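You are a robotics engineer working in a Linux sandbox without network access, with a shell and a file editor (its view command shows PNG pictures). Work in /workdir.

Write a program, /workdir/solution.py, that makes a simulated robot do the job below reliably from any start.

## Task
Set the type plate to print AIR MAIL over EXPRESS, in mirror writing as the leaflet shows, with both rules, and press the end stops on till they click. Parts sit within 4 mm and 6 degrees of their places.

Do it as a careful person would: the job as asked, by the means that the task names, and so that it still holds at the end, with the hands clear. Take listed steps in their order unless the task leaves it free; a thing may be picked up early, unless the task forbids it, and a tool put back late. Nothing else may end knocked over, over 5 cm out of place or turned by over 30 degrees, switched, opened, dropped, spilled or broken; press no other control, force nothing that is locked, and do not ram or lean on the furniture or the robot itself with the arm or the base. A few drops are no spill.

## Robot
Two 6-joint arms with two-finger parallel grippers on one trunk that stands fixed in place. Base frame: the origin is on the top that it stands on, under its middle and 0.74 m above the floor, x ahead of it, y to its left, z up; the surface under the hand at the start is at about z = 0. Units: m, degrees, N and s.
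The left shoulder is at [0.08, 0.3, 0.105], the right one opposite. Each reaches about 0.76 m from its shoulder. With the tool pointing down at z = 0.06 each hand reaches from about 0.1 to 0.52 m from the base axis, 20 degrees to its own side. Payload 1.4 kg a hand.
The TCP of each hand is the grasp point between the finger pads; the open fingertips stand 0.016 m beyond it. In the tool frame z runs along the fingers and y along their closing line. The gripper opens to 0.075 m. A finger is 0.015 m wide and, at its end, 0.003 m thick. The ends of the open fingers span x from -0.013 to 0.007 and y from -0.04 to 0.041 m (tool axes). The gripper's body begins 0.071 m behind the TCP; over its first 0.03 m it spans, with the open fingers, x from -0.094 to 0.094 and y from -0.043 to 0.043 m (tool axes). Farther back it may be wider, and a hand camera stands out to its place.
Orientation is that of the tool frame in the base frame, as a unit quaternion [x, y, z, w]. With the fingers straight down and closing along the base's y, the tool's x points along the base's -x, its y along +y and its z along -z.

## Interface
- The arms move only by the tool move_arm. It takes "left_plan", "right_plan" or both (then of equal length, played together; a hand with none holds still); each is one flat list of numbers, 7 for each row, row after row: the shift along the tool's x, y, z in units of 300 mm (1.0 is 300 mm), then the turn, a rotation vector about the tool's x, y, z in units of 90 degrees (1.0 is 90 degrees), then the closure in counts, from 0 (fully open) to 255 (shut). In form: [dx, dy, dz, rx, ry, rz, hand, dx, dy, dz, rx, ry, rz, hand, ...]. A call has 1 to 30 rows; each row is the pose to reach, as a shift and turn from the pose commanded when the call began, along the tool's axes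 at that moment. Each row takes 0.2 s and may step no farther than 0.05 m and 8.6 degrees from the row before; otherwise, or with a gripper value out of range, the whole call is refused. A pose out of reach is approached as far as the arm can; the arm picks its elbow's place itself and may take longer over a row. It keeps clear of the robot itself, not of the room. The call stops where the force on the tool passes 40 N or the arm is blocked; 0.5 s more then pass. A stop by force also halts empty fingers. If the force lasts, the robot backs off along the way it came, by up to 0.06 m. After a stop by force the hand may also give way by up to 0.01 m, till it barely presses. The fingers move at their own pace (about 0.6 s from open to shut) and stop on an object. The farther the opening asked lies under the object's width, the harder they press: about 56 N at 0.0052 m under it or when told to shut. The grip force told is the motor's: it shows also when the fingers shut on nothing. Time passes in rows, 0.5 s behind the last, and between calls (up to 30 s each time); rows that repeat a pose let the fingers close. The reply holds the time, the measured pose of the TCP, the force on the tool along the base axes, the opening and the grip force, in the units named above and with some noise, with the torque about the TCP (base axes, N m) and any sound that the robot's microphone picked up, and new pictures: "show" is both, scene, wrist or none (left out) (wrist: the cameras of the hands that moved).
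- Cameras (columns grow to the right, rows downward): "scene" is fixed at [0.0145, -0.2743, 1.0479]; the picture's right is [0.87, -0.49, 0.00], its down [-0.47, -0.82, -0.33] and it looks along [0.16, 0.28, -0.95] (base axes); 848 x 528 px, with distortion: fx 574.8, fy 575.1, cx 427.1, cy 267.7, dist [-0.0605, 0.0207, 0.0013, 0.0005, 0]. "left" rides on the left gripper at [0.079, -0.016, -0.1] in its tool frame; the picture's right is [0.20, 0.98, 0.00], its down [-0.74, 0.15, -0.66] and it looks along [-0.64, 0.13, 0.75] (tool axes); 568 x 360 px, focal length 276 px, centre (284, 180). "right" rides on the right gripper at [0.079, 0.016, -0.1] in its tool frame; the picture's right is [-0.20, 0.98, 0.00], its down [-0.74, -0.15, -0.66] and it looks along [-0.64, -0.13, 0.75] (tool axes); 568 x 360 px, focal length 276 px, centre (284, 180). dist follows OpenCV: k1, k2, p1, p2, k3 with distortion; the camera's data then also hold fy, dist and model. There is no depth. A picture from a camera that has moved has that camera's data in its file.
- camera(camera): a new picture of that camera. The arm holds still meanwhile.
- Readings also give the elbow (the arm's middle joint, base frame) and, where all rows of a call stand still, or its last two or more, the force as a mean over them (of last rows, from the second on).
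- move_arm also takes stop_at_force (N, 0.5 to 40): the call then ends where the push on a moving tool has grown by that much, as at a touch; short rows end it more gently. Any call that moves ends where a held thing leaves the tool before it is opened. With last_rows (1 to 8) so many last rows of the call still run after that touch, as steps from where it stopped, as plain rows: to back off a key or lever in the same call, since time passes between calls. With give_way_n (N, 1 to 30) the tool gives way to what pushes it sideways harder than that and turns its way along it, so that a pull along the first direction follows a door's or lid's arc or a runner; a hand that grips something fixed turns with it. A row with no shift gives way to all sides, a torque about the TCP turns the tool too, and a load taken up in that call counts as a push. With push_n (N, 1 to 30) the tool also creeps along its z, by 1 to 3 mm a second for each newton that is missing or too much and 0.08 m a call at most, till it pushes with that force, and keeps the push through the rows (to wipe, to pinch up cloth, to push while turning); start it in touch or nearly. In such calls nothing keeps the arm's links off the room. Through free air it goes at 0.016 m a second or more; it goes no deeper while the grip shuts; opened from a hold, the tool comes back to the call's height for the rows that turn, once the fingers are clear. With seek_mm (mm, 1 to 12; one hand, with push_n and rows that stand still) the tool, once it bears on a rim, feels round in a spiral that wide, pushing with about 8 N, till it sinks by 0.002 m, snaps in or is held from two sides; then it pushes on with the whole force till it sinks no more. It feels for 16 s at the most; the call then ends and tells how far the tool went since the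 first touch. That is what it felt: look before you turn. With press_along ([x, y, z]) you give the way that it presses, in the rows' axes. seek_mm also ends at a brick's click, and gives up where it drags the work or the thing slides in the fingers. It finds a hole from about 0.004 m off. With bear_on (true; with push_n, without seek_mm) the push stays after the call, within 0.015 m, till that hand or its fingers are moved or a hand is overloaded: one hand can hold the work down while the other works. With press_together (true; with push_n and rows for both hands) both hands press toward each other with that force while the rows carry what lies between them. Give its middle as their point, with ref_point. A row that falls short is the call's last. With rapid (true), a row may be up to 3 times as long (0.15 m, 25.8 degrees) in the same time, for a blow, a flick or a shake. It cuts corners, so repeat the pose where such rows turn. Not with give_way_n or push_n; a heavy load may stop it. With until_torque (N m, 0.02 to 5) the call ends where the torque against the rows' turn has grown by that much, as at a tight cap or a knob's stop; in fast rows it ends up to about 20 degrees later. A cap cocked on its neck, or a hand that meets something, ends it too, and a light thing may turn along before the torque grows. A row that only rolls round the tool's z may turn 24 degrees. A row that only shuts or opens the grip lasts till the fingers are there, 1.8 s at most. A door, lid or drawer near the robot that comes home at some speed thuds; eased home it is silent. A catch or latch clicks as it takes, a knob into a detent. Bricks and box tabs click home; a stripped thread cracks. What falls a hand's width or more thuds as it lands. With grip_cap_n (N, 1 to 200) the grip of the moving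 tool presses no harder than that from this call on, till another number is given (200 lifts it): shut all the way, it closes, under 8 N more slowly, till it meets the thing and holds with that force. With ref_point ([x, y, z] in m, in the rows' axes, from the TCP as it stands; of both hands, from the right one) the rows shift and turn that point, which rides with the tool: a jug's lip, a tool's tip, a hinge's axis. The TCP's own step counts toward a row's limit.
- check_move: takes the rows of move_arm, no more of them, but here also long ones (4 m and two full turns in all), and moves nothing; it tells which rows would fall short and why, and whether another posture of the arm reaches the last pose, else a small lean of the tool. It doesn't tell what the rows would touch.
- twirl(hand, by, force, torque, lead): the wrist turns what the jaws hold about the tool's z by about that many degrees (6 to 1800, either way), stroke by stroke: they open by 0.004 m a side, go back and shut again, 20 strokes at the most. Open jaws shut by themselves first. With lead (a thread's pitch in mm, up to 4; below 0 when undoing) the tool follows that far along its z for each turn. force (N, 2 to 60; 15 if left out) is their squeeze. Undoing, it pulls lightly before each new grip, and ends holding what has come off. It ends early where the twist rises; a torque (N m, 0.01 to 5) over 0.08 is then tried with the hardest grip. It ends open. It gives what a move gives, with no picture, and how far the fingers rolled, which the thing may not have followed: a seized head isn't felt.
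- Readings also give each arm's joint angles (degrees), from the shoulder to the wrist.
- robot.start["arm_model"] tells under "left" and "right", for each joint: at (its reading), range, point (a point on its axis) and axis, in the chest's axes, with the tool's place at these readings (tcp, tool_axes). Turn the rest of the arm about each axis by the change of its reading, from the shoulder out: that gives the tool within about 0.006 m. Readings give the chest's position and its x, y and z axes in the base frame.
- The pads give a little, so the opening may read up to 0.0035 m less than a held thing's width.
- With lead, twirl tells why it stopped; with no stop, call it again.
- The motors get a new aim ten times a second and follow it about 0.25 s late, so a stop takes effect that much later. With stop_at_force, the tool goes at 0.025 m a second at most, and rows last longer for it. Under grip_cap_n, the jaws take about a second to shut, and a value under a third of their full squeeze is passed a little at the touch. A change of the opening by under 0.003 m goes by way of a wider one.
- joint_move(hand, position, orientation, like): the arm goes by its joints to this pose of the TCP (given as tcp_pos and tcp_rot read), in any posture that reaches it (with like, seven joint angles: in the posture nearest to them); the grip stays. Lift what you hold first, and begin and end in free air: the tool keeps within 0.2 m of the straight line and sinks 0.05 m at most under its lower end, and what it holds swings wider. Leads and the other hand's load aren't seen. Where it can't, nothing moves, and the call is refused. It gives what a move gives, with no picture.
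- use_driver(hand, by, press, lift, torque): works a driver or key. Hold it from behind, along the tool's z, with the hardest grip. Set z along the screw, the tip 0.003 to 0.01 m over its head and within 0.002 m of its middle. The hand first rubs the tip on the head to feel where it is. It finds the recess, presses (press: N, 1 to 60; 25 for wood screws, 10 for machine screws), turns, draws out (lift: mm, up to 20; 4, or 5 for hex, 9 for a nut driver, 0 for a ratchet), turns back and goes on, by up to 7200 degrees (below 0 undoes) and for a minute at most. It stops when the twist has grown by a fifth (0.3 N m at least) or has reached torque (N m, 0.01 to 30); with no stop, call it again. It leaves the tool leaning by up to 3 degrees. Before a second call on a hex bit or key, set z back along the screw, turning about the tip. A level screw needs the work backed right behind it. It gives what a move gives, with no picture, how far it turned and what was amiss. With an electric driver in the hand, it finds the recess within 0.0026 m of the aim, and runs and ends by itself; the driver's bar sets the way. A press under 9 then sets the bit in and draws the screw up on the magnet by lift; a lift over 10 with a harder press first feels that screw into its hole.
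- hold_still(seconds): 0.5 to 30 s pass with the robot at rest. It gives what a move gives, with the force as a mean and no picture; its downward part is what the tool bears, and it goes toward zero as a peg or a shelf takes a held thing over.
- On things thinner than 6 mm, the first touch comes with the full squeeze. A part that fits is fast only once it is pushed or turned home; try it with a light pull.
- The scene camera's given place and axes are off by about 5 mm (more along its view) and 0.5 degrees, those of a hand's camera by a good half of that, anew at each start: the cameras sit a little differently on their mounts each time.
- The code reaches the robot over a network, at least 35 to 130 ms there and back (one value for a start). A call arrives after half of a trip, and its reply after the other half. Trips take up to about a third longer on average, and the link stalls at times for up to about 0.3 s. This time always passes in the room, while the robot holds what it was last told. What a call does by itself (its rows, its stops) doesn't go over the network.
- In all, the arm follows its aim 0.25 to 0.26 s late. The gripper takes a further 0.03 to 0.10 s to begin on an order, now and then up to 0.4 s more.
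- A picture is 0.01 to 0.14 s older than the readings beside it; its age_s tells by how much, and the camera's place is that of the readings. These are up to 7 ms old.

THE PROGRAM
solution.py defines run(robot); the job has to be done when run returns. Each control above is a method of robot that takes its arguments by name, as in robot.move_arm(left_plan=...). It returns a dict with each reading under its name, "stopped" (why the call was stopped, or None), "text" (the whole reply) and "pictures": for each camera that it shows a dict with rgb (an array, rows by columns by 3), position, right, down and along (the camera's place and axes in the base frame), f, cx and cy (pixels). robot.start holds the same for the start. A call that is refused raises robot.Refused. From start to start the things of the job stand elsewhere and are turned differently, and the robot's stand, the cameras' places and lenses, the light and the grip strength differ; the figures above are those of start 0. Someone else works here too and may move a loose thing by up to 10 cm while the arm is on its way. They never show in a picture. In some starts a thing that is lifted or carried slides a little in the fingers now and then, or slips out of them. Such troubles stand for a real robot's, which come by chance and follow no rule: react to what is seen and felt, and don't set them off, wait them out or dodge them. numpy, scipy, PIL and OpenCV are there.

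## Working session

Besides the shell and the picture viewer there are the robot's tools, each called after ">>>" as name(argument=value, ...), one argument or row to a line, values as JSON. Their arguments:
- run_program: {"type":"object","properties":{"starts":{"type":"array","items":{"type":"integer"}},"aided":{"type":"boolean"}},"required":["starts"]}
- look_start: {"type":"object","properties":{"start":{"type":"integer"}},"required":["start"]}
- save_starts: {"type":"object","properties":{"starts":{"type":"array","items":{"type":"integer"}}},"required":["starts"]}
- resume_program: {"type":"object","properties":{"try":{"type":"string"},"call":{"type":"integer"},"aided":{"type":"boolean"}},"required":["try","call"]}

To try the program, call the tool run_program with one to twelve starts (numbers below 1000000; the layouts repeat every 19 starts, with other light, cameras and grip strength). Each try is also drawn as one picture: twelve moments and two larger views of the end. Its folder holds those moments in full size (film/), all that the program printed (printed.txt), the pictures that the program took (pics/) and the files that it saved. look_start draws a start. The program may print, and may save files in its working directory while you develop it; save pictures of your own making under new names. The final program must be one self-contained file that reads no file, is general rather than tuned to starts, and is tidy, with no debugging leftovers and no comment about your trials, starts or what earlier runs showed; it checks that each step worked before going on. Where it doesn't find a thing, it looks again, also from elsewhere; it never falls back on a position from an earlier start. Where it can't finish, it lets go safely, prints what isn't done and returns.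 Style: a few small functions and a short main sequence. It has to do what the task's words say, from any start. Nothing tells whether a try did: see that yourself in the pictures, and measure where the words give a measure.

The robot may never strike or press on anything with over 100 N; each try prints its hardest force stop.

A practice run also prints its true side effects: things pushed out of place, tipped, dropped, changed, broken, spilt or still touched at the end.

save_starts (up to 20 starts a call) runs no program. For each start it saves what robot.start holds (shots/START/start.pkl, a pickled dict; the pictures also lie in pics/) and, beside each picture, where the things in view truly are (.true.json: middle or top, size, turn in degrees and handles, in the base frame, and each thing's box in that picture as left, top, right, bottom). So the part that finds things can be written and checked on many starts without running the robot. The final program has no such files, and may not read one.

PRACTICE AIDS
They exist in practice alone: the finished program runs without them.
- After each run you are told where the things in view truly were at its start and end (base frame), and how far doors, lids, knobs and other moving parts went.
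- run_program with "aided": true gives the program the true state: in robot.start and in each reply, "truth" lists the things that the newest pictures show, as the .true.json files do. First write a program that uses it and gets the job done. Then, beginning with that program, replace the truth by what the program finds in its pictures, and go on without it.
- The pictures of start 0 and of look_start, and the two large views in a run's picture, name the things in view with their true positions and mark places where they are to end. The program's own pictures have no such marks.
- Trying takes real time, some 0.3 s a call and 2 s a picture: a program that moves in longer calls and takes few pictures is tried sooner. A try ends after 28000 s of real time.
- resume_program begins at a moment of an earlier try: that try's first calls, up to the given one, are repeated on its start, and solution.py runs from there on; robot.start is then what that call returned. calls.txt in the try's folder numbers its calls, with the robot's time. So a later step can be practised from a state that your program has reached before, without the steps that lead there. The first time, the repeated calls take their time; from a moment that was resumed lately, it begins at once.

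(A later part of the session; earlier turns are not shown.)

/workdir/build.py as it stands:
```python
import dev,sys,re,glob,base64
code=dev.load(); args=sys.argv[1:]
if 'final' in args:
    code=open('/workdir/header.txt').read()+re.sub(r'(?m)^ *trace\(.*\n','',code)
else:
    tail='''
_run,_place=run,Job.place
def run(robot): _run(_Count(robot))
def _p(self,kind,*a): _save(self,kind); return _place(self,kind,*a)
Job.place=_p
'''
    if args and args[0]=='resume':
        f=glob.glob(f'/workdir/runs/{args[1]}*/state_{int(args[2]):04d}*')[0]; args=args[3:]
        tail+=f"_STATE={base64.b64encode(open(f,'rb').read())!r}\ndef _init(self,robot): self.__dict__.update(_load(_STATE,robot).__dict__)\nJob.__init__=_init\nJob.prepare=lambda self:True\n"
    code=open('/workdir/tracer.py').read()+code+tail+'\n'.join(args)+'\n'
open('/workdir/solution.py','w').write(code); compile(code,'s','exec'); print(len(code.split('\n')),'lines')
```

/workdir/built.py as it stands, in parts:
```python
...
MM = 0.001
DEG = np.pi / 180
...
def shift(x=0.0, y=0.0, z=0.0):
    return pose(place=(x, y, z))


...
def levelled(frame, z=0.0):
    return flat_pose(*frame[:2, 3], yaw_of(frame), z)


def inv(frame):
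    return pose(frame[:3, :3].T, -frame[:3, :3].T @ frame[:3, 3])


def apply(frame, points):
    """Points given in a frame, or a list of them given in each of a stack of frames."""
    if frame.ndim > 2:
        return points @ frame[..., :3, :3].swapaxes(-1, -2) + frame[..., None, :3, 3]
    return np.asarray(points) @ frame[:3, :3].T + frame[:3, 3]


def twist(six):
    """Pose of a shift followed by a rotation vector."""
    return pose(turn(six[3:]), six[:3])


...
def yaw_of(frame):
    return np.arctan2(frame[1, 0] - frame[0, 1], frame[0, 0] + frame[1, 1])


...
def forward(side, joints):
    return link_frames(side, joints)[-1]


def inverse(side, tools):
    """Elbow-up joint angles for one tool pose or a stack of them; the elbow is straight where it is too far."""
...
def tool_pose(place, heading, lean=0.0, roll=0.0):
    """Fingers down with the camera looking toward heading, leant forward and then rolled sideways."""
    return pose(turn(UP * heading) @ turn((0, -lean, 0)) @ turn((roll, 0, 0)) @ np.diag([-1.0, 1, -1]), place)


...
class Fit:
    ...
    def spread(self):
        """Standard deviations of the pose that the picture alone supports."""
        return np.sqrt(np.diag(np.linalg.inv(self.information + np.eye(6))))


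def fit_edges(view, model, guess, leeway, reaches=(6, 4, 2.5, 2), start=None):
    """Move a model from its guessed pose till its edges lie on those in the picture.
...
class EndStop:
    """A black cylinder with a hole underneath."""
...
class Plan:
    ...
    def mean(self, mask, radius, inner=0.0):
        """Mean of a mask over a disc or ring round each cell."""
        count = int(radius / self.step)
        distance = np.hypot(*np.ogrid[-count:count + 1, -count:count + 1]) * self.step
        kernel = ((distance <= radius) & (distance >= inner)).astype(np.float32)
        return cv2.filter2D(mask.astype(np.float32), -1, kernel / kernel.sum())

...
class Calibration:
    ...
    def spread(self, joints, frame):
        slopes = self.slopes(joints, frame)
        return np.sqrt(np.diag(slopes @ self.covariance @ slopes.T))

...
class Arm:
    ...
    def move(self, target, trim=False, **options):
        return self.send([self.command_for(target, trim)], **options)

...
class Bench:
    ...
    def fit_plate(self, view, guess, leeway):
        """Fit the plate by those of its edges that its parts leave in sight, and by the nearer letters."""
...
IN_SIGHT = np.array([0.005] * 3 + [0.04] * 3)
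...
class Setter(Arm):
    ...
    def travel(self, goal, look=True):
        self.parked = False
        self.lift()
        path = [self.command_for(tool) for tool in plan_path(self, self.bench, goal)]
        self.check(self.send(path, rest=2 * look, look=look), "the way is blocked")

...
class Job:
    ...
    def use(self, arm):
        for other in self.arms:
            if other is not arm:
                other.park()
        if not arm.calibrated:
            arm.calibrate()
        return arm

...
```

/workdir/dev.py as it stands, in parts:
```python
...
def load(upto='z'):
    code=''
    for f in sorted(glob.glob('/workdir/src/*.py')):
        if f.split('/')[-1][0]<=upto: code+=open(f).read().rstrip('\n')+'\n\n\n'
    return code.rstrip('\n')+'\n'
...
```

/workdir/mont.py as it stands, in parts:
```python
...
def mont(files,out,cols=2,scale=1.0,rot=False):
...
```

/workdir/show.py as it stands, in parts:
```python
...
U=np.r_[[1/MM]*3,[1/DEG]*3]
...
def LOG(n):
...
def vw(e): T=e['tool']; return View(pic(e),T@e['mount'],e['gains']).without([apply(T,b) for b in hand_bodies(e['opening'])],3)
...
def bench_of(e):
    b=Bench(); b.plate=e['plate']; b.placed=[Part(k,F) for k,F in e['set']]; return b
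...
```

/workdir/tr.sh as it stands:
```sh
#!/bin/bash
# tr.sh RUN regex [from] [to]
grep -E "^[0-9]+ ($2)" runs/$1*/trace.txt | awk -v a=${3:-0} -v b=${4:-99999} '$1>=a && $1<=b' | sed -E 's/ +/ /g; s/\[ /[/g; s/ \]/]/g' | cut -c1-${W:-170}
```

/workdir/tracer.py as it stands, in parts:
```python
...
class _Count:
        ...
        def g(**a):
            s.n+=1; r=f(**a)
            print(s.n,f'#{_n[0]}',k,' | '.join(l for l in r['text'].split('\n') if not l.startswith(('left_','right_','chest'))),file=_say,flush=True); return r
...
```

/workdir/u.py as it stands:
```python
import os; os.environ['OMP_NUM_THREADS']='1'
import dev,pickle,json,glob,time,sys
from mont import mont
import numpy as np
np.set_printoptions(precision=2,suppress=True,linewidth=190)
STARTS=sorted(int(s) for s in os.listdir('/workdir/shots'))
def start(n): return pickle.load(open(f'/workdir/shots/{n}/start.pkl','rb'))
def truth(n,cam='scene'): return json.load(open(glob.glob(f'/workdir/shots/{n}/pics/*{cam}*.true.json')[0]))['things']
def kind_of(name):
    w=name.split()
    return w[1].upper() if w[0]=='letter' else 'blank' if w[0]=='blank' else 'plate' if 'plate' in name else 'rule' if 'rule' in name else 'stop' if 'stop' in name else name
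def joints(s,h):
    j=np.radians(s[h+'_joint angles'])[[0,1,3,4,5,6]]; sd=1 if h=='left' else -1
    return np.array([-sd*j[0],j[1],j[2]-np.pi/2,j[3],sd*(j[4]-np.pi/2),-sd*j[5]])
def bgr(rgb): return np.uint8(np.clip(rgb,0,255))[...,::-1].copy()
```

```bash
cd /workdir && W=150 ./tr.sh 027 "way|move|part|grasp|peck|stop |set"
```

```text
0 move stop cost 0.01 left (0.100,0.120,0) lean 15 w 21 spot None
1 way round L t=825.4 [33, 23, 96]
3 way round L t=827.6 [55, 48, 125]
5 way round L t=830.5 [37, 23, 80]
7 part L t=834.0 stop(0.098,0.120,0) 30 1.00 [-0.5 0.6 1.9 0.2 0.2 0.]
8 part L t=835.9 stop(0.099,0.121,0) 30 1.00 [-1.6 -0.2 1.4 0.2 -0.3 0.]
9 part L t=837.4 stop(0.098,0.121,0) 30 1.00 [-1.5 -0.1 1. 0.3 -0.3 0.]
10 grasp L t=837.4 [-0.3 0. 0.7 0. -0.1 0.]
29 peck L t=852.7 (0, 0) [-0.4 -0.5 14.4] [-0.7 -0.3 7.3] [0.5, -0.9, 1.4]
36 peck L t=859.1 (-1, 0) [-0.9 -0.4 16.8] [-0.6 0. 11.6] [-0.7, -0.1, 1.0]
47 peck L t=867.6 (0, -1) [-0.5 -1.2 15.7] [0.7 0.5 13.] [0.0, 0.6, 1.7]
52 peck L t=872.5 (1, 0) [1.6 2.1 20.9] [1.7 1.8 13.8] [-1.3, 1.8, -0.3]
57 peck L t=877.4 (0, 1) [2. 2.3 21.9] [2.2 2.2 15.3] [0.6, -0.1, 0.6]
66 peck L t=884.8 (-1, -1) [-1.2 -1. 15.4] [-0.8 -1.1 9.2] [1.6, 0.8, 0.0]
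77 peck L t=893.4 (1, 1) [1.1 0.7 15.2] [1.4 1.6 12.8] [-0.4, 0.4, 5.5]
86 peck L t=900.8 (0, 0) [-0.4 0.5 15.2] [-0.8 -0.2 9.9] [0.7, -0.2, 0.4]
99 peck L t=910.6 (1, -1) [0.6 -1.1 15.2] [2.1 0.4 12.8] [0.1, -1.1, 4.2]
112 peck L t=920.4 (-1, 1) [-1.4 1.1 16.3] [-0.4 2.2 13.] [0.9, -0.1, 2.5]
118 stop down L t=926.5 [-0.4 -0.7 8.7 0.5 -0.1 0.1] [0.4, 0.2, 1.3]
122 stop pressed L t=929.5 True [-0.8 -0.5 1. 0.3 -0.6 0.5] [-0.8, -0.8, 0.0]
124 set L t=933.3 stop(0.331,0.084,-90) 13 0.43 [3.1 0.2 0.1 -0. -0. 0.]
125 move stop cost 0.01 right (0.208,-0.360,90) lean 15 w 21 spot None
126 way round R t=950.6 [44, 43, 104]
128 way round R t=952.9 [85, 31, 86]
130 way round R t=955.9 [34, 34, 115]
132 part R t=960.6 stop(0.208,-0.358,90) 30 1.00 [3.1 -0.4 2.1 0.2 0.2 -0.]
133 part R t=962.4 stop(0.208,-0.356,90) 30 1.00 [2.3 -0.7 0.8 0.5 0.1 -0.]
134 part R t=963.9 stop(0.209,-0.354,90) 30 1.00 [0.6 -0.1 0.3 0.4 0.3 0.]
135 grasp R t=963.9 [0.3 -0. 0.2 0. 0. 0.]
149 peck R t=979.2 (0, 0) [0.4 -0.2 14.4] [-0.6 0.4 13.8] [0.3, 0.8, 4.5]
164 peck R t=990.2 (-1, 0) [-1.3 -0.1 15.] [-1.5 -0.1 13.8] [0.3, 1.0, 5.2]
179 peck R t=1001.1 (0, -1) [-1.7 -0.8 17.1] [-1.7 -0.9 13.9] [0.2, 0.2, 3.7]
188 peck R t=1008.3 (1, 0) [1.1 -0.2 15.1] [2.1 -0.6 8.6] [0.3, 0.7, -0.3]
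195 peck R t=1014.1 (0, 1) [0.2 1.1 15.3] [-0.4 1.5 13.9] [0.5, 1.7, 5.3]
202 peck R t=1020.0 (-1, -1) [-0.8 -0.6 15.9] [-0.3 -1. 13.8] [1.6, 1.4, 4.1]
215 peck R t=1029.7 (1, 1) [0.9 0.9 14.5] [0.1 1.5 13.9] [1.3, 0.9, 4.7]
230 peck R t=1040.7 (0, 0) [-1.2 -0.6 14.] [-1.4 -0.4 13.8] [0.7, 1.7, 4.6]
245 peck R t=1051.8 (1, -1) [1.8 0.2 15.8] [-0.7 1.7 13.9] [-0.5, 1.8, 2.5]
260 peck R t=1062.8 (-1, 1) [-0.2 1.7 14.3] [-0.4 1.8 13.9] [1.1, 2.0, 5.2]
266 stop down R t=1068.9 [-0.5 0. 13.9 0.1 0.5 -0.] [0.2, 1.6, 4.7]
277 peck R t=1075.8 (0, 0) [0.2 -0.1 16.7] [-0.9 0.6 13.7] [1.1, 1.7, 5.1]
292 peck R t=1086.5 (-1, 0) [-1.8 -0.8 16.] [-2.2 0.7 13.7] [0.2, 1.0, 5.1]
303 peck R t=1094.7 (0, -1) [0.1 -0.6 14.9] [-0.7 -0. 13.8] [1.0, 0.5, 3.9]
318 peck R t=1105.5 (1, 0) [0.6 1.5 13.9] [0.6 1.4 13.8] [2.1, 2.3, 4.5]
323 peck R t=1110.1 (0, 1) [-1.1 0.9 21.6] [-1.8 1.4 14.4] [0.5, 0.1, 0.2]
330 peck R t=1116.2 (-1, -1) [-0.7 -1.1 15.5] [-1.8 -0.6 13.8] [1.1, 0.8, 3.0]
339 peck R t=1123.3 (1, 1) [1.4 0.9 15.3] [1.2 1.4 13.8] [0.6, 1.5, 3.8]
354 peck R t=1134.2 (0, 0) [-1.5 0.6 16.] [-0.7 0.2 13.9] [1.2, 2.0, 5.3]
365 peck R t=1142.5 (1, -1) [0.8 -1.4 16.2] [-0.8 -0.4 13.8] [-0.3, 0.8, 1.4]
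370 peck R t=1147.0 (-1, 1) [-1.5 1.5 21.] [-2.7 2.2 14.5] [-0.3, 0.0, 0.5]
378 stop down R t=1153.9 [-2.3 0.9 13.9 0.2 0.8 0.3] [1.6, 0.8, 3.3]
391 peck R t=1161.9 (0, 0) [0.2 0.1 14.4] [-0.6 0.6 13.7] [0.8, 0.5, 5.1]
402 peck R t=1170.1 (-1, 0) [-0.6 -0.2 14.1] [-0.8 -0. 13.7] [1.6, 0.5, 3.6]
413 peck R t=1178.2 (0, -1) [-0.1 -0.9 15.1] [-0.3 -0.8 13.7] [1.4, 1.9, 4.5]
428 peck R t=1188.8 (1, 0) [2.3 0.6 15.2] [0.6 1.5 13.8] [0.0, 0.1, 1.9]
437 peck R t=1195.8 (0, 1) [0.5 1.1 14.2] [-0.1 1.4 13.7] [1.4, 1.2, 5.4]
450 peck R t=1205.2 (-1, -1) [-0.9 -1.3 14.] [-1.1 -1.3 13.7] [1.5, 2.3, 4.3]
465 peck R t=1215.8 (1, 1) [1.7 0.6 16.2] [0.8 1.2 13.7] [0.4, 0.6, 3.1]
480 peck R t=1226.3 (0, 0) [0.1 -0.3 15.5] [-1.5 0.7 13.8] [0.4, 0.4, 2.8]
489 peck R t=1233.2 (1, -1) [1.1 -0.8 15.1] [-0.1 -0. 13.7] [0.0, 1.6, 2.8]
496 peck R t=1239.0 (-1, 1) [-0.8 0.9 16.7] [-1.2 1.3 13.8] [0.2, 0.5, 2.8]
502 stop down R t=1244.7 [-0. 0.6 13.7 0.1 0. -0.1] [1.5, 1.7, 4.6]
515 peck R t=1252.7 (0, 0) [-0.5 -0.2 16.] [-0.1 -0.5 13.6] [1.3, 1.2, 5.0]
520 peck R t=1257.2 (-1, 0) [-2.4 0.6 20.8] [-3. 1. 14.4] [0.0, -0.7, 0.0]
531 peck R t=1265.3 (0, -1) [-0.1 -0.9 15.9] [-2.1 0.3 13.6] [0.5, 1.4, 1.9]
546 peck R t=1275.9 (1, 0) [1.3 1.2 13.8] [2.1 0.7 8.8] [-0.1, 0.9, -0.2]
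555 peck R t=1282.8 (0, 1) [0.4 1. 15.2] [0. 1.2 13.7] [1.0, 1.8, 5.1]
562 peck R t=1288.6 (-1, -1) [-1.5 -0.7 16.1] [-1. -1.1 13.6] [0.8, 0.9, 4.4]
577 peck R t=1299.2 (1, 1) [1. 1. 16.3] [0.2 1.5 13.7] [0.4, 1.2, 3.4]
592 peck R t=1310.0 (0, 0) [0.7 -1. 14.6] [0.4 -0.8 13.7] [0.2, 0.9, 3.6]
607 peck R t=1320.6 (1, -1) [1.5 -1.5 15.7] [-0.1 -0.5 13.7] [1.0, 0.6, 2.7]
612 peck R t=1325.1 (-1, 1) [-2.9 1.2 21.] [-3.2 1.4 14.5] [-0.4, 0.0, 0.8]
616 stop down R t=1329.5 [-1.1 0.7 13.7 0.2 0.4 -0.2] [0.8, 1.2, 5.4]
635 peck R t=1341.3 (0, 0) [-0.2 -0.3 15.4] [0. -0.5 13.7] [0.2, 0.8, 2.2]
640 peck R t=1346.1 (-1, 0) [-2.4 0.6 21.4] [-2.7 0.8 14.8] [-0.1, 0.5, 0.3]
645 peck R t=1350.8 (0, -1) [0.1 -1.2 15.1] [-0.5 -1. 13.6] [-0.2, 1.2, 4.7]
652 peck R t=1356.5 (1, 0) [0.9 -0.4 15.9] [0.5 -0. 13.7] [0.3, 0.5, 3.7]
667 peck R t=1367.1 (0, 1) [0.8 1.3 14.6] [-0.8 2.3 13.6] [0.8, 1.8, 5.2]
676 peck R t=1374.1 (-1, -1) [-0.9 -1. 14.7] [-0.9 -1.1 13.7] [1.5, 0.2, 3.6]
689 peck R t=1383.6 (1, 1) [1.5 1.3 16.3] [-1. 3. 13.7] [0.5, -0.2, 1.5]
704 peck R t=1394.6 (0, 0) [-0.1 0.4 13.8] [-0.1 0.5 13.7] [1.1, 1.8, 5.2]
711 peck R t=1400.5 (1, -1) [0.7 -0.8 15.8] [1.2 -1.1 13.6] [0.7, 1.1, 5.1]
720 peck R t=1407.6 (-1, 1) [-0.5 1.3 14.9] [-1.8 2. 13.5] [1.0, 1.0, 5.0]
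734 stop down R t=1418.1 [-1.1 0.5 13.6 0.3 0.4 0.] [0.4, 1.0, 5.4]
749 peck R t=1427.5 (0, 0) [0.3 -0.3 14.2] [-0.7 0.3 13.5] [0.0, 2.7, 5.0]
764 peck R t=1438.1 (-1, 0) [-0.3 0.1 13.7] [0.7 -0.4 9.6] [0.0, 1.0, 0.4]
777 peck R t=1447.5 (0, -1) [-0. -1. 16.5] [-1.8 -0.3 13.7] [0.8, 0.8, 3.3]
792 peck R t=1458.3 (1, 0) [1.4 0.1 14.1] [1.3 0.1 9.3] [-1.0, 0.8, 0.7]
799 peck R t=1464.3 (0, 1) [-0. 0.8 16.2] [-1.1 1.5 13.7] [0.1, 1.7, 3.8]
814 peck R t=1475.4 (-1, -1) [-2.2 -2.1 15.6] [-2.2 -1.4 13.6] [1.7, 1.6, 4.8]
825 peck R t=1483.6 (1, 1) [1.2 0.6 15.1] [-0.1 1.5 13.7] [1.2, 1.2, 5.0]
834 peck R t=1490.9 (0, 0) [0.1 0.1 14.1] [0.8 -0.6 7.1] [0.2, 0.3, 0.4]
843 peck R t=1497.8 (1, -1) [1.2 -1.3 15.5] [1. -1.1 10.] [-0.3, 0.3, -0.1]
848 peck R t=1502.7 (-1, 1) [-1.4 -1. 21.] [-2.5 -0.2 14.1] [-1.0, 0.8, 0.4]
860 stop down R t=1512.7 [-0.7 0.3 13.6 0. 0.3 0.1] [0.7, 1.0, 5.5]
869 peck R t=1518.2 (0, 0) [-1.3 1.7 21.1] [-1. 1.5 13.6] [0.8, 0.3, 0.1]
884 peck R t=1529.0 (-1, 0) [-0.2 -0.6 14.5] [-1.7 0.3 13.5] [2.0, 1.4, 3.4]
891 peck R t=1535.2 (0, -1) [-0.4 -1. 15.9] [-0.6 -0.9 13.6] [0.8, 1.7, 2.5]
906 peck R t=1546.1 (1, 0) [0.6 1. 15.8] [0.4 1. 13.7] [1.1, 0.7, 3.7]
917 peck R t=1554.7 (0, 1) [0.4 1.1 14.8] [-0.5 1.6 13.5] [0.0, 0.7, 4.9]
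924 peck R t=1560.5 (-1, -1) [-1.1 -1. 14.9] [-1.1 -1.1 13.5] [1.2, 0.6, 4.4]
933 peck R t=1567.9 (1, 1) [0.7 1.2 16.3] [0.2 2. 13.8] [0.5, 1.1, 2.0]
946 peck R t=1577.7 (0, 0) [0.4 0.1 16.3] [-0.6 0.6 13.6] [1.0, 0.1, 2.6]
955 peck R t=1584.9 (1, -1) [0.6 -1.2 16.9] [-0.1 -0.8 13.8] [1.3, 1.1, 2.8]
970 peck R t=1595.7 (-1, 1) [-0.6 2. 15.9] [-2.9 3.3 13.5] [0.3, 1.0, 2.7]
980 stop down R t=1604.0 [-1.6 0.4 13.7 0.3 0.4 0.] [0.7, 1.1, 3.2]
999 peck R t=1615.8 (0, 0) [-0.4 0.5 15.2] [0.9 1. 8.1] [0.8, -0.7, 0.6]
1004 peck R t=1620.2 (-1, 0) [-1.1 0. 16.5] [-2. 0.6 13.7] [1.0, 0.3, 3.6]
1015 peck R t=1628.8 (0, -1) [0.3 -0.6 16.6] [-1.3 -0.5 13.7] [0.9, 0.3, 2.5]
1030 peck R t=1639.6 (1, 0) [1.7 0.6 15.6] [-0.3 1.9 13.8] [0.0, 0.4, 3.9]
1037 peck R t=1645.5 (0, 1) [0.2 0.6 16.3] [-0.9 1.3 13.7] [0.9, 1.5, 5.1]
1046 peck R t=1652.5 (-1, -1) [-0.6 -1.5 14.2] [-0.8 -1.4 13.8] [1.1, 1.3, 4.1]
1053 peck R t=1658.3 (1, 1) [1.5 1.2 15.3] [1.3 1.2 9.4] [0.5, 0.5, -0.6]
1068 peck R t=1669.3 (0, 0) [0.5 -1. 14.2] [1.2 0.1 7.9] [0.2, 0.2, -0.1]
1083 peck R t=1680.0 (1, -1) [0.1 1.1 18.2] [0.8 0.7 10.9] [0.1, -0.8, 0.1]
1098 peck R t=1690.6 (-1, 1) [-1.2 0.8 13.9] [-1.4 0.9 13.8] [0.3, 1.4, 4.2]
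1112 stop down R t=1701.3 [-2.1 -0.7 13.9 0.1 0.4 0.1] [1.1, 1.6, 4.9]
1134 peck R t=1714.3 (0, 0) [0.8 -0.6 14.5] [-0.3 -0.2 13.7] [0.3, 0.7, 4.1]
1141 peck R t=1720.0 (-1, 0) [-1.4 0.3 16.6] [-1.3 0.2 13.7] [1.1, 0.4, 3.7]
1152 peck R t=1728.2 (0, -1) [0.5 -0.7 15.3] [-1.5 0.3 13.7] [0.2, 2.1, 2.4]
1159 peck R t=1733.9 (1, 0) [1.3 -0.3 15.7] [1.4 -0.1 13.8] [0.1, 1.6, 6.3]
1174 peck R t=1744.6 (0, 1) [-0.9 0.9 14.6] [-1.1 1. 13.6] [0.9, 1.8, 4.5]
1189 peck R t=1755.3 (-1, -1) [-0.5 -1.4 14.6] [-1.3 -1. 13.7] [0.7, 1.5, 6.5]
1204 peck R t=1766.0 (1, 1) [2.3 2. 15.] [1.8 2.3 13.9] [0.6, 0.5, 3.9]
1213 peck R t=1773.0 (0, 0) [-0.1 -0.1 16.4] [-0.7 0.1 13.8] [1.3, 1.8, 5.7]
1220 peck R t=1778.7 (1, -1) [1.3 -1.4 14.6] [0.6 -1. 13.9] [-0.2, 1.1, 3.3]
1235 peck R t=1789.3 (-1, 1) [-0.2 1. 14.7] [-0.9 1.3 13.8] [0.9, 1.0, 4.7]
1249 stop down R t=1800.0 [-1.3 0.5 13.9 0.3 0.3 0.3] [1.1, 2.4, 3.6]
1268 peck R t=1811.8 (0, 0) [-0.8 0.9 15.] [-1.1 1.1 13.9] [0.1, 1.2, 3.4]
1279 peck R t=1820.1 (-1, 0) [-1.4 -0.4 14.3] [-1.4 -0.4 13.8] [2.1, 2.0, 5.6]
1294 peck R t=1830.8 (0, -1) [-0.6 -1.1 17.8] [-1.7 -0.5 13.9] [1.0, 0.3, 2.0]
1309 peck R t=1841.5 (1, 0) [0.9 -0.1 16.] [-0.4 0.7 14.] [2.7, 2.2, 4.5]
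1324 peck R t=1852.1 (0, 1) [-0.2 1.6 14.1] [-0.5 1.7 14.] [0.7, 0.5, 6.1]
1333 peck R t=1859.1 (-1, -1) [-1.1 -1.5 15.3] [-1.4 -1.3 13.9] [1.7, 2.9, 3.3]
1344 peck R t=1867.3 (1, 1) [1.1 1. 14.7] [1. 1.8 14.1] [1.2, 2.6, 5.3]
1353 peck R t=1874.3 (0, 0) [0.2 -0.2 14.4] [-0.4 0.1 13.9] [1.1, 1.2, 5.1]
1360 peck R t=1880.0 (1, -1) [0.9 -1.5 14.9] [1. -1.6 8.5] [0.2, 1.0, 0.7]
1369 peck R t=1886.9 (-1, 1) [-0.5 0.6 14.7] [-2.4 1.7 14.] [0.6, 1.0, 5.0]
1383 stop down R t=1897.5 [-0.1 0.3 14. 0.1 0.2 -0.1] [0.8, 1.3, 6.2]
1385 setback the part does not go in
1389 move stop cost 0.01 left (0.166,0.092,-120) lean 15 w 21 spot None
1390 part L t=1924.1 stop(0.168,0.094,-120) 30 1.00 [-1.1 -1.4 1.7 -0. 0.6 0.]
1391 part L t=1926.0 stop(0.167,0.095,-120) 27 0.90 [-2.3 0.1 1.4 -0.2 0. -0.]
1392 part L t=1927.4 stop(0.167,0.096,-120) 27 0.90 [-1.2 0.1 1.3 -0.1 -0.4 0.]
1393 grasp L t=1927.4 [-0.2 0. -0.2 0. 0. 0.]
1407 peck L t=1939.1 (0, 0) [-0.2 0.4 15.6] [0.4 1.1 12.2] [0.5, -1.0, 4.0]
1422 peck L t=1949.9 (-1, 0) [-0.7 0.6 15.7] [-1. -0. 10.2] [1.0, 0.5, 0.5]
1437 peck L t=1960.7 (0, -1) [1.3 -0.5 14.6] [-0.6 -0.6 8.3] [-0.4, -0.1, 0.1]
1444 peck L t=1966.4 (1, 0) [1. -0.3 16.3] [1.2 -0.1 12.3] [0.7, -0.6, 3.4]
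1459 peck L t=1977.2 (0, 1) [-0.2 1.7 15.] [1.3 2.4 12.3] [0.4, 0.4, 2.6]
1474 peck L t=1987.8 (-1, -1) [-0.5 -0.1 15.9] [-0.7 -0.3 9.2] [-0.3, 0.5, 0.3]
1489 peck L t=1998.4 (1, 1) [0.4 1.2 15.1] [2.4 3.3 12.3] [0.6, 0.0, 2.9]
1500 peck L t=2006.5 (0, 0) [-0.1 0.3 15.2] [1.4 1.6 12.3] [0.8, -0.3, 4.1]
1515 peck L t=2017.3 (1, -1) [0.8 -1.3 16.6] [1.6 0.5 12.3] [-0.1, -0.6, 2.1]
1524 peck L t=2024.5 (-1, 1) [-1.4 0.7 15.2] [-1.2 1.8 12.3] [-0.4, -0.4, 3.5]
1538 stop down L t=2035.5 [0.6 1.9 12.3 0.2 -0.1 0.2] [0.3, -0.3, 6.0]
1557 peck L t=2047.5 (0, 0) [0. 0.3 15.6] [0.4 0.8 12.4] [0.7, -0.8, 3.3]
1564 peck L t=2053.6 (-1, 0) [-1.1 -0.4 16.] [-1. 0.4 11.6] [-1.1, 0.3, 1.5]
1579 peck L t=2064.4 (0, -1) [1.8 -1.2 14.7] [1.9 -0.9 12.5] [0.7, -0.5, 4.4]
1592 peck L t=2074.0 (1, 0) [1.2 -0.3 14.] [1.2 -0.3 12.4] [1.0, -0.4, 5.2]
1601 peck L t=2080.9 (0, 1) [-0.3 0.7 14.9] [-1. -0.1 7.6] [0.1, -0.3, -0.2]
1612 peck L t=2089.1 (-1, -1) [-0.5 -1.3 15.8] [-0.4 -0.9 9.8] [-0.2, -0.6, 1.3]
1617 peck L t=2093.6 (1, 1) [0.9 0.8 20.9] [2.6 2.5 13.4] [0.8, 0.2, -0.4]
1630 peck L t=2103.0 (0, 0) [-0.1 -0.4 14.7] [-0.4 -0.8 9.5] [0.7, 0.5, 0.3]
1639 peck L t=2110.1 (1, -1) [1.1 -0.5 16.4] [-0.3 -1. 8.4] [-0.9, 1.0, 0.3]
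1652 peck L t=2119.6 (-1, 1) [-1.5 1.4 14.8] [-1.2 1.5 12.6] [0.0, 0.0, 3.6]
1666 stop down L t=2130.4 [1.7 1.4 12.5 0.2 -0.2 -0.] [0.4, 0.3, 5.1]
1679 peck L t=2138.4 (0, 0) [-0.4 -0.4 14.7] [-1.2 -0.8 7.6] [-0.6, -0.2, 0.4]
1686 peck L t=2144.1 (-1, 0) [-0.7 -0.5 15.4] [-1. -0.8 10.2] [0.6, 0.2, 0.3]
1697 peck L t=2152.6 (0, -1) [-0.3 -1.1 14.9] [-0.4 -1.6 8.3] [0.4, -0.4, 0.4]
1708 peck L t=2161.2 (1, 0) [1.4 0.4 14.9] [1.4 1.2 12.4] [0.0, 2.1, 3.6]
1723 peck L t=2172.2 (0, 1) [-0.3 0.7 15.9] [0.5 1.8 12.3] [-0.1, -0.7, 4.1]
1734 peck L t=2180.8 (-1, -1) [-1.2 -0.9 15.8] [-0.9 -0.7 11.1] [-1.3, 1.7, 0.4]
1745 peck L t=2189.1 (1, 1) [1.4 0.7 14.8] [1.1 0.5 12.4] [0.4, -0.2, 4.3]
1760 peck L t=2199.9 (0, 0) [-1.7 -0.2 14.9] [-0.6 0.8 12.3] [0.5, 0.4, 3.4]
1775 peck L t=2211.0 (1, -1) [1.1 -0.5 15.8] [2.5 1.3 12.3] [0.4, -0.2, 2.0]
1784 peck L t=2218.1 (-1, 1) [-0.7 0.9 14.9] [-0.1 1.6 12.4] [0.6, -0.4, 3.3]
1790 stop down L t=2224.2 [0.4 0.5 12.3 0.2 -0.3 0.1] [0.3, 0.0, 5.1]
1805 peck L t=2233.7 (0, 0) [0.4 0.3 14.3] [-0.4 0. 8.5] [1.2, -1.0, 1.0]
1820 peck L t=2244.7 (-1, 0) [-1.2 0.4 16.5] [0.4 1.9 12.5] [0.2, -0.4, 2.7]
1831 peck L t=2253.0 (0, -1) [-0.3 -0.9 16.3] [1.4 0.9 12.4] [0.4, 0.7, 2.0]
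1846 peck L t=2264.0 (1, 0) [2. 1.2 15.8] [2. 1.3 12.4] [0.9, -0.4, 2.5]
1859 peck L t=2273.8 (0, 1) [-0.2 1.1 15.2] [-0.5 0.7 10.8] [-0.3, 0.7, 0.8]
1874 peck L t=2284.7 (-1, -1) [0.1 -0.3 16.8] [-0.3 -0.1 10.9] [0.0, 0.2, 0.3]
1883 peck L t=2291.8 (1, 1) [0.7 1.3 14.8] [-0.3 0.1 8.3] [0.7, 0.1, 1.0]
1898 peck L t=2302.8 (0, 0) [0. -0.5 15.6] [0.9 2. 12.4] [-0.2, -1.0, 3.7]
1913 peck L t=2313.7 (1, -1) [0.1 -1.3 14.3] [-0.2 -0. 10.2] [0.1, 0.3, 0.3]
1928 peck L t=2324.3 (-1, 1) [-1.1 1.4 16.2] [-0.9 1.4 11.6] [0.0, -0.1, 1.1]
1942 stop down L t=2335.1 [1.9 1.6 12.4 0.3 -0.3 0.1] [0.4, -1.1, 6.2]
1953 peck L t=2342.1 (0, 0) [-0.3 0.4 16.3] [0.7 1.3 12.4] [1.2, -0.7, 3.6]
1960 peck L t=2348.2 (-1, 0) [-1.3 -0.4 15.2] [0. -0.2 10.3] [-0.3, -1.0, -0.8]
1975 peck L t=2359.0 (0, -1) [1.2 -1.1 15.1] [0.7 -0.2 9.9] [-0.9, 0.2, 0.4]
1990 peck L t=2370.1 (1, 0) [1.3 -0.5 15.4] [2.1 1.1 12.4] [0.2, 0.4, 3.9]
2005 peck L t=2380.9 (0, 1) [0. 1.5 15.2] [2. 2.3 12.4] [0.3, 0.0, 3.7]
2020 peck L t=2391.8 (-1, -1) [-0.5 -1.1 15.9] [0.4 -0. 10.8] [-0.2, -0.1, 1.5]
2029 peck L t=2399.2 (1, 1) [1.5 1.3 15.6] [1.7 1.4 12.4] [-0.2, -0.4, 4.4]
2040 peck L t=2408.0 (0, 0) [-0.2 -0.3 15.4] [0.1 -0.4 10.2] [0.4, -0.1, 0.7]
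2055 peck L t=2418.8 (1, -1) [1.3 -0.7 15.5] [2.2 0.6 12.4] [0.4, -1.2, 3.5]
2066 peck L t=2427.2 (-1, 1) [-1.5 1.3 14.3] [0.1 3. 12.5] [0.5, -0.9, 3.4]
2072 stop down L t=2433.2 [-0. -0.5 8. 0.1 -0.3 -0.] [0.0, -0.7, -0.2]
2076 stop pressed L t=2436.2 True [0.5 -0.6 0.5 0.2 -1.4 0.6] [0.2, -0.1, -1.5]
2078 set L t=2439.8 stop(0.279,0.075,-90) 16 0.53 [2.5 0.1 0. -0. -0. -0.]
```

```bash
cd /workdir && cat > t34.py <<'E'
from show import *
from scipy.optimize import least_squares
D=[]
for run,idx in (('027',(1390,1391,1392)),('023',(87,88,89)),('022',(44,45,46,104,105,106))):
    L=LOG(run)
    for i in idx:
        e=L[i]; v=vw(e); b=bench_of(e)
        f=b.fit_plate(v,e['plate'],3*IN_SIGHT); f=b.fit_plate(v,f.frame,3*IN_SIGHT)
        if f.hits<40: print(run,i,'few',f.hits); continue
        F=inv(f.frame)@e['frame']; v.camera=inv(f.frame)@v.camera
        out=[]
        for r,h in ((10.35,19.9),(10.5,20),(10.5,19.7),(10.6,20)):
            S=EndStop(r*MM,h*MM); g=fit_edges(v,S.edges,levelled(F),[.01,.01,.01,1e-4,1e-4,1e-4],(8,4,3,2)); out.append(g.frame[2,3]*1000)
        print(run,i,f.hits,g.hits,np.array(out),f.spread()[2:5]*U[2:5])
E
python3 t34.py; cat > e5.py <<'E'
def run(robot):
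    job=Job(_Count(robot)); b=job.bench; rng=np.random.default_rng(1); R=[]
    for arm in job.arms:
        job.use(arm)
        for u,v,lean in ((-0.07,0.02,15),(0.07,-0.03,25)):
            base=tool_pose(apply(b.plate,(u,v,0.08)),yaw_of(b.plate)+(0 if arm.side>0 else np.pi),lean*DEG); arm.travel(base,look=False)
            for k in range(45):
                s=rng.choice([1,2,4,8]); t=shift(*rng.normal(size=3)*s*MM*[1,1,1.5])@base@twist(np.r_[0,0,0,rng.normal(size=3)*s*.15*DEG])
                j0=arm.joints; c0=inverse(arm.side,arm.command); arm.move(t,step=10*MM,rest=2); R.append((arm.side,u,j0,c0,inverse(arm.side,arm.command),arm.joints))
    _pk.dump(R,open('moves.pkl','wb'))
E
python3 build.py resume 019_start0 418 "$(cat e5.py)"
```

```text
027 1390 48 27 [7.1  5.41 6.28 4.5 ] [0.34 0.3  0.17]
027 1391 few 38
027 1392 few 25
023 87 50 27 [9.11 7.44 8.38 6.64] [0.36 0.29 0.19]
023 88 few 34
023 89 few 21
022 44 few 20
022 45 few 17
022 46 few 17
022 104 50 30 [3.77 2.01 2.81 1.03] [0.46 0.32 0.19]
022 105 few 22
022 106 few 20
1642 lines
```

>>> resume_program(
  try="runs/019_start0",
  call=418,
)

```text
start 0: the program ran to its end; ended at 1083 s after 188 calls; force stops 0; side effects: none; picture: runs/028_start0/film.png
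truly, at the start (base frame, m): type plate middle [0.31, 0.0, 0.011], turned -90.0 degrees; letter a type block middle [0.433, 0.103, 0.012], turned -48.0 degrees; letter i type block middle [0.332, -0.412, 0.012], turned 22.0 degrees; letter r type block middle [0.269, 0.234, 0.012], turned -133.0 degrees; blank type block middle [0.427, -0.328, 0.01], turned 73.0 degrees; letter m type block middle [0.19, 0.047, 0.012], turned 34.0 degrees; letter a type block middle [0.419, 0.274, 0.012], turned -14.0 degrees; letter i type block middle [0.467, 0.351, 0.012], turned -58.0 degrees; letter l type block middle [0.232, 0.163, 0.012], turned -139.0 degrees; letter e type block middle [0.382, -0.359, 0.012], turned -10.0 degrees; letter x type block middle [0.453, 0.017, 0.012], turned 150.0 degrees; letter p type block middle [0.173, -0.117, 0.012], turned 129.0 degrees; letter r type block middle [0.255, 0.359, 0.012], turned -62.0 degrees; letter e type block middle [0.501, -0.072, 0.012], turned 25.0 degrees; letter s type block middle [0.225, -0.23, 0.012], turned 123.0 degrees; letter s type block middle [0.397, -0.23, 0.012], turned 25.0 degrees
truly, at the end (base frame, m): type plate middle [0.31, 0.0, 0.011], turned -90.0 degrees; letter a type block middle [0.336, -0.082, 0.021], turned -90.0 degrees; letter i type block middle [0.336, -0.062, 0.021], turned 90.0 degrees; letter r type block middle [0.284, -0.012, 0.021], turned -90.0 degrees; blank type block middle [0.336, -0.022, 0.019], turned 90.0 degrees; letter m type block middle [0.336, -0.002, 0.021], turned -90.0 degrees; letter a type block middle [0.336, 0.018, 0.021], turned -90.0 degrees; letter i type block middle [0.336, 0.038, 0.021], turned -90.0 degrees; letter l type block middle [0.336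, 0.058, 0.021], turned -90.0 degrees; letter e type block middle [0.284, -0.072, 0.021], turned -90.0 degrees; letter x type block middle [0.284, -0.052, 0.021], turned 90.0 degrees; letter p type block middle [0.284, -0.032, 0.021], turned -90.0 degrees; letter r type block middle [0.336, -0.042, 0.021], turned -90.0 degrees; letter e type block middle [0.284, 0.008, 0.021], turned -90.0 degrees; letter s type block middle [0.284, 0.029, 0.021], turned -90.0 degrees; letter s type block middle [0.284, 0.049, 0.021], turned 90.0 degrees
```

```bash
cd /workdir && cat > t35.py <<'E'
from show import *
R=pickle.load(open('runs/028_start0/moves.pkl','rb')); ims=[]
for side in (1,-1):
  for j in range(6):
    im=np.full((260,260,3),255,np.uint8); cv2.line(im,(130,0),(130,260),(200,)*3); cv2.line(im,(0,130),(260,130),(200,)*3)
    for k in (-1,-.5,.5,1): cv2.line(im,(0,int(130-k*100)),(260,int(130-k*100)),(235,)*3)
    for s,u,j0,c0,c1,j1 in R:
        if s==side: cv2.circle(im,(int(130+(c1-j0)[j]/DEG*35),int(130-(c1-j1)[j]/DEG*100)),2,(255,0,0) if u<0 else (0,0,255),-1)
    cv2.putText(im,f'side {side} j{j}',(5,15),0,.5,(0,0,0),1); ims.append(im)
mont(ims,'v/m.png',6)
E
python3 t35.py
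```

```text
(no output)
```

View /workdir/v/m.png

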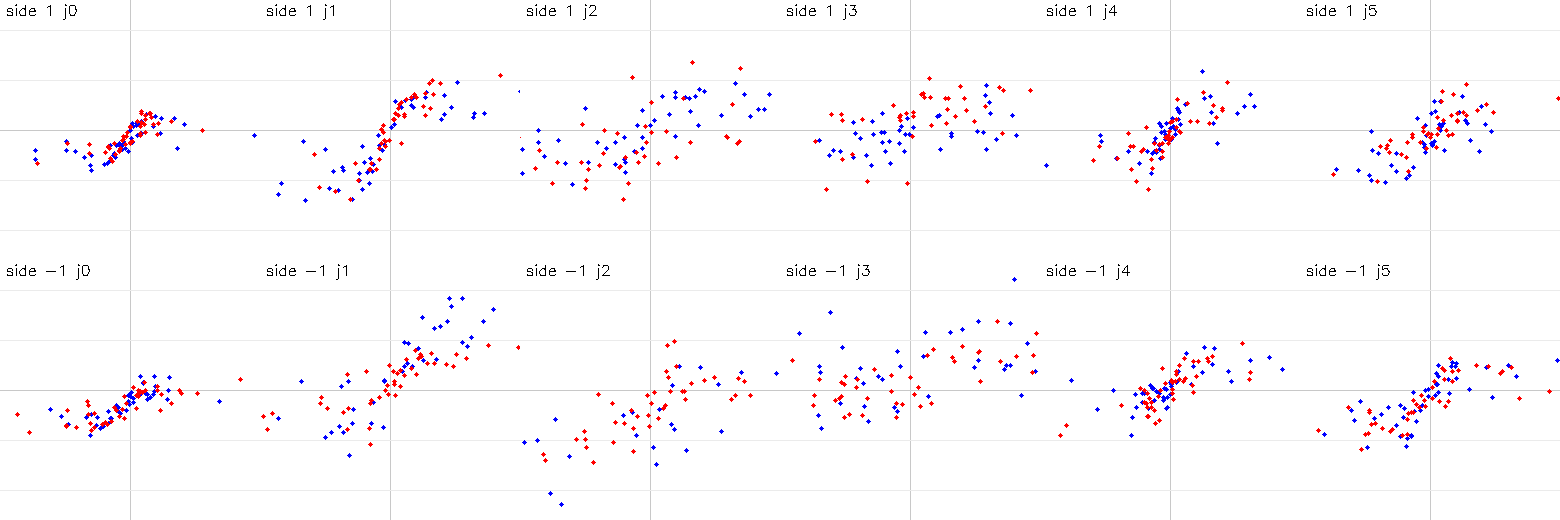

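```bash
cd /workdir && cat > t36.py <<'E'
from show import *
R=pickle.load(open('runs/028_start0/moves.pkl','rb'))
S=np.array([r[0] for r in R]); j0,c0,c1,j1=[np.array([r[k] for r in R]) for k in (2,3,4,5)]
lag=c1-j1; prev=c0-j0; d=j1-j0; dprev=np.roll(d,1,0); ok=np.arange(len(R))%45>0
def err(p): return np.array([(forward(s,j+e)[:3,3]-forward(s,j)[:3,3])*1000 for s,j,e in zip(S[ok],j1[ok],(lag-p)[ok])])
def rep(n,p): print(n,np.sqrt((err(p)**2).mean(0)),np.sqrt(((lag-p)[ok]**2).mean(0))/DEG)
rep('none',0*lag); rep('prev',prev)
for w in (.1,.3,.6,1.):
    P=np.zeros_like(lag); C=[]
    for j in range(6):
        A=np.c_[np.tanh(d[:,j]/w/DEG)*DEG,prev[:,j],np.tanh(dprev[:,j]/w/DEG)*DEG]; c=np.linalg.lstsq(A[ok],lag[ok,j],rcond=None)[0]; P[:,j]=A@c; C.append(c)
    rep(w,P); print(np.array(C).T)
f=np.array([.2,.4,.35,.2,.25,.25])*DEG
for a in (0,.3,.5,.7): rep(('simple',a),f*np.tanh(d/(.4*DEG))+a*(prev-f*np.tanh(dprev/(.4*DEG))))
for a in (.2,.4): rep(('simpler',a),f*np.tanh(d/(.4*DEG))+a*prev)
E
python3 t36.py
```

```text
none [1.24 0.8  1.91] [0.19 0.37 0.43 0.3  0.21 0.25]
prev [1.32 1.12 2.79] [0.23 0.52 0.53 0.4  0.31 0.36]
0.1 [0.7  0.66 1.19] [0.12 0.23 0.34 0.27 0.16 0.19]
[[ 0.11  0.3   0.21  0.13  0.15  0.18]
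 [ 0.67  0.13  0.43  0.23  0.01  0.08]
 [-0.1  -0.05 -0.11 -0.04  0.01 -0.01]]
0.3 [0.68 0.66 1.16] [0.12 0.22 0.34 0.27 0.16 0.19]
[[ 0.13  0.35  0.22  0.14  0.19  0.21]
 [ 0.68  0.1   0.42  0.22  0.03  0.12]
 [-0.11 -0.04 -0.11 -0.03  0.01 -0.02]]
0.6 [0.73 0.68 1.23] [0.12 0.23 0.34 0.27 0.16 0.19]
[[ 0.15  0.39  0.24  0.15  0.23  0.24]
 [ 0.63  0.12  0.42  0.23  0.02  0.13]
 [-0.13 -0.04 -0.12 -0.03  0.02 -0.02]]
1.0 [0.79 0.71 1.33] [0.13 0.24 0.34 0.26 0.16 0.19]
[[ 0.17  0.44  0.26  0.17  0.27  0.28]
 [ 0.57  0.12  0.42  0.23  0.    0.13]
 [-0.13 -0.05 -0.12 -0.03  0.03 -0.03]]
('simple', 0) [1.14 0.71 1.36] [0.16 0.22 0.39 0.28 0.16 0.19]
('simple', 0.3) [0.94 0.71 1.39] [0.14 0.23 0.36 0.27 0.17 0.19]
('simple', 0.5) [0.85 0.75 1.47] [0.13 0.24 0.36 0.29 0.18 0.2 ]
('simple', 0.7) [0.83 0.8  1.59] [0.13 0.26 0.38 0.31 0.2  0.22]
('simpler', 0.2) [1.   0.71 1.41] [0.14 0.23 0.36 0.27 0.16 0.19]
('simpler', 0.4) [0.91 0.74 1.56] [0.14 0.26 0.36 0.28 0.17 0.2 ]
```

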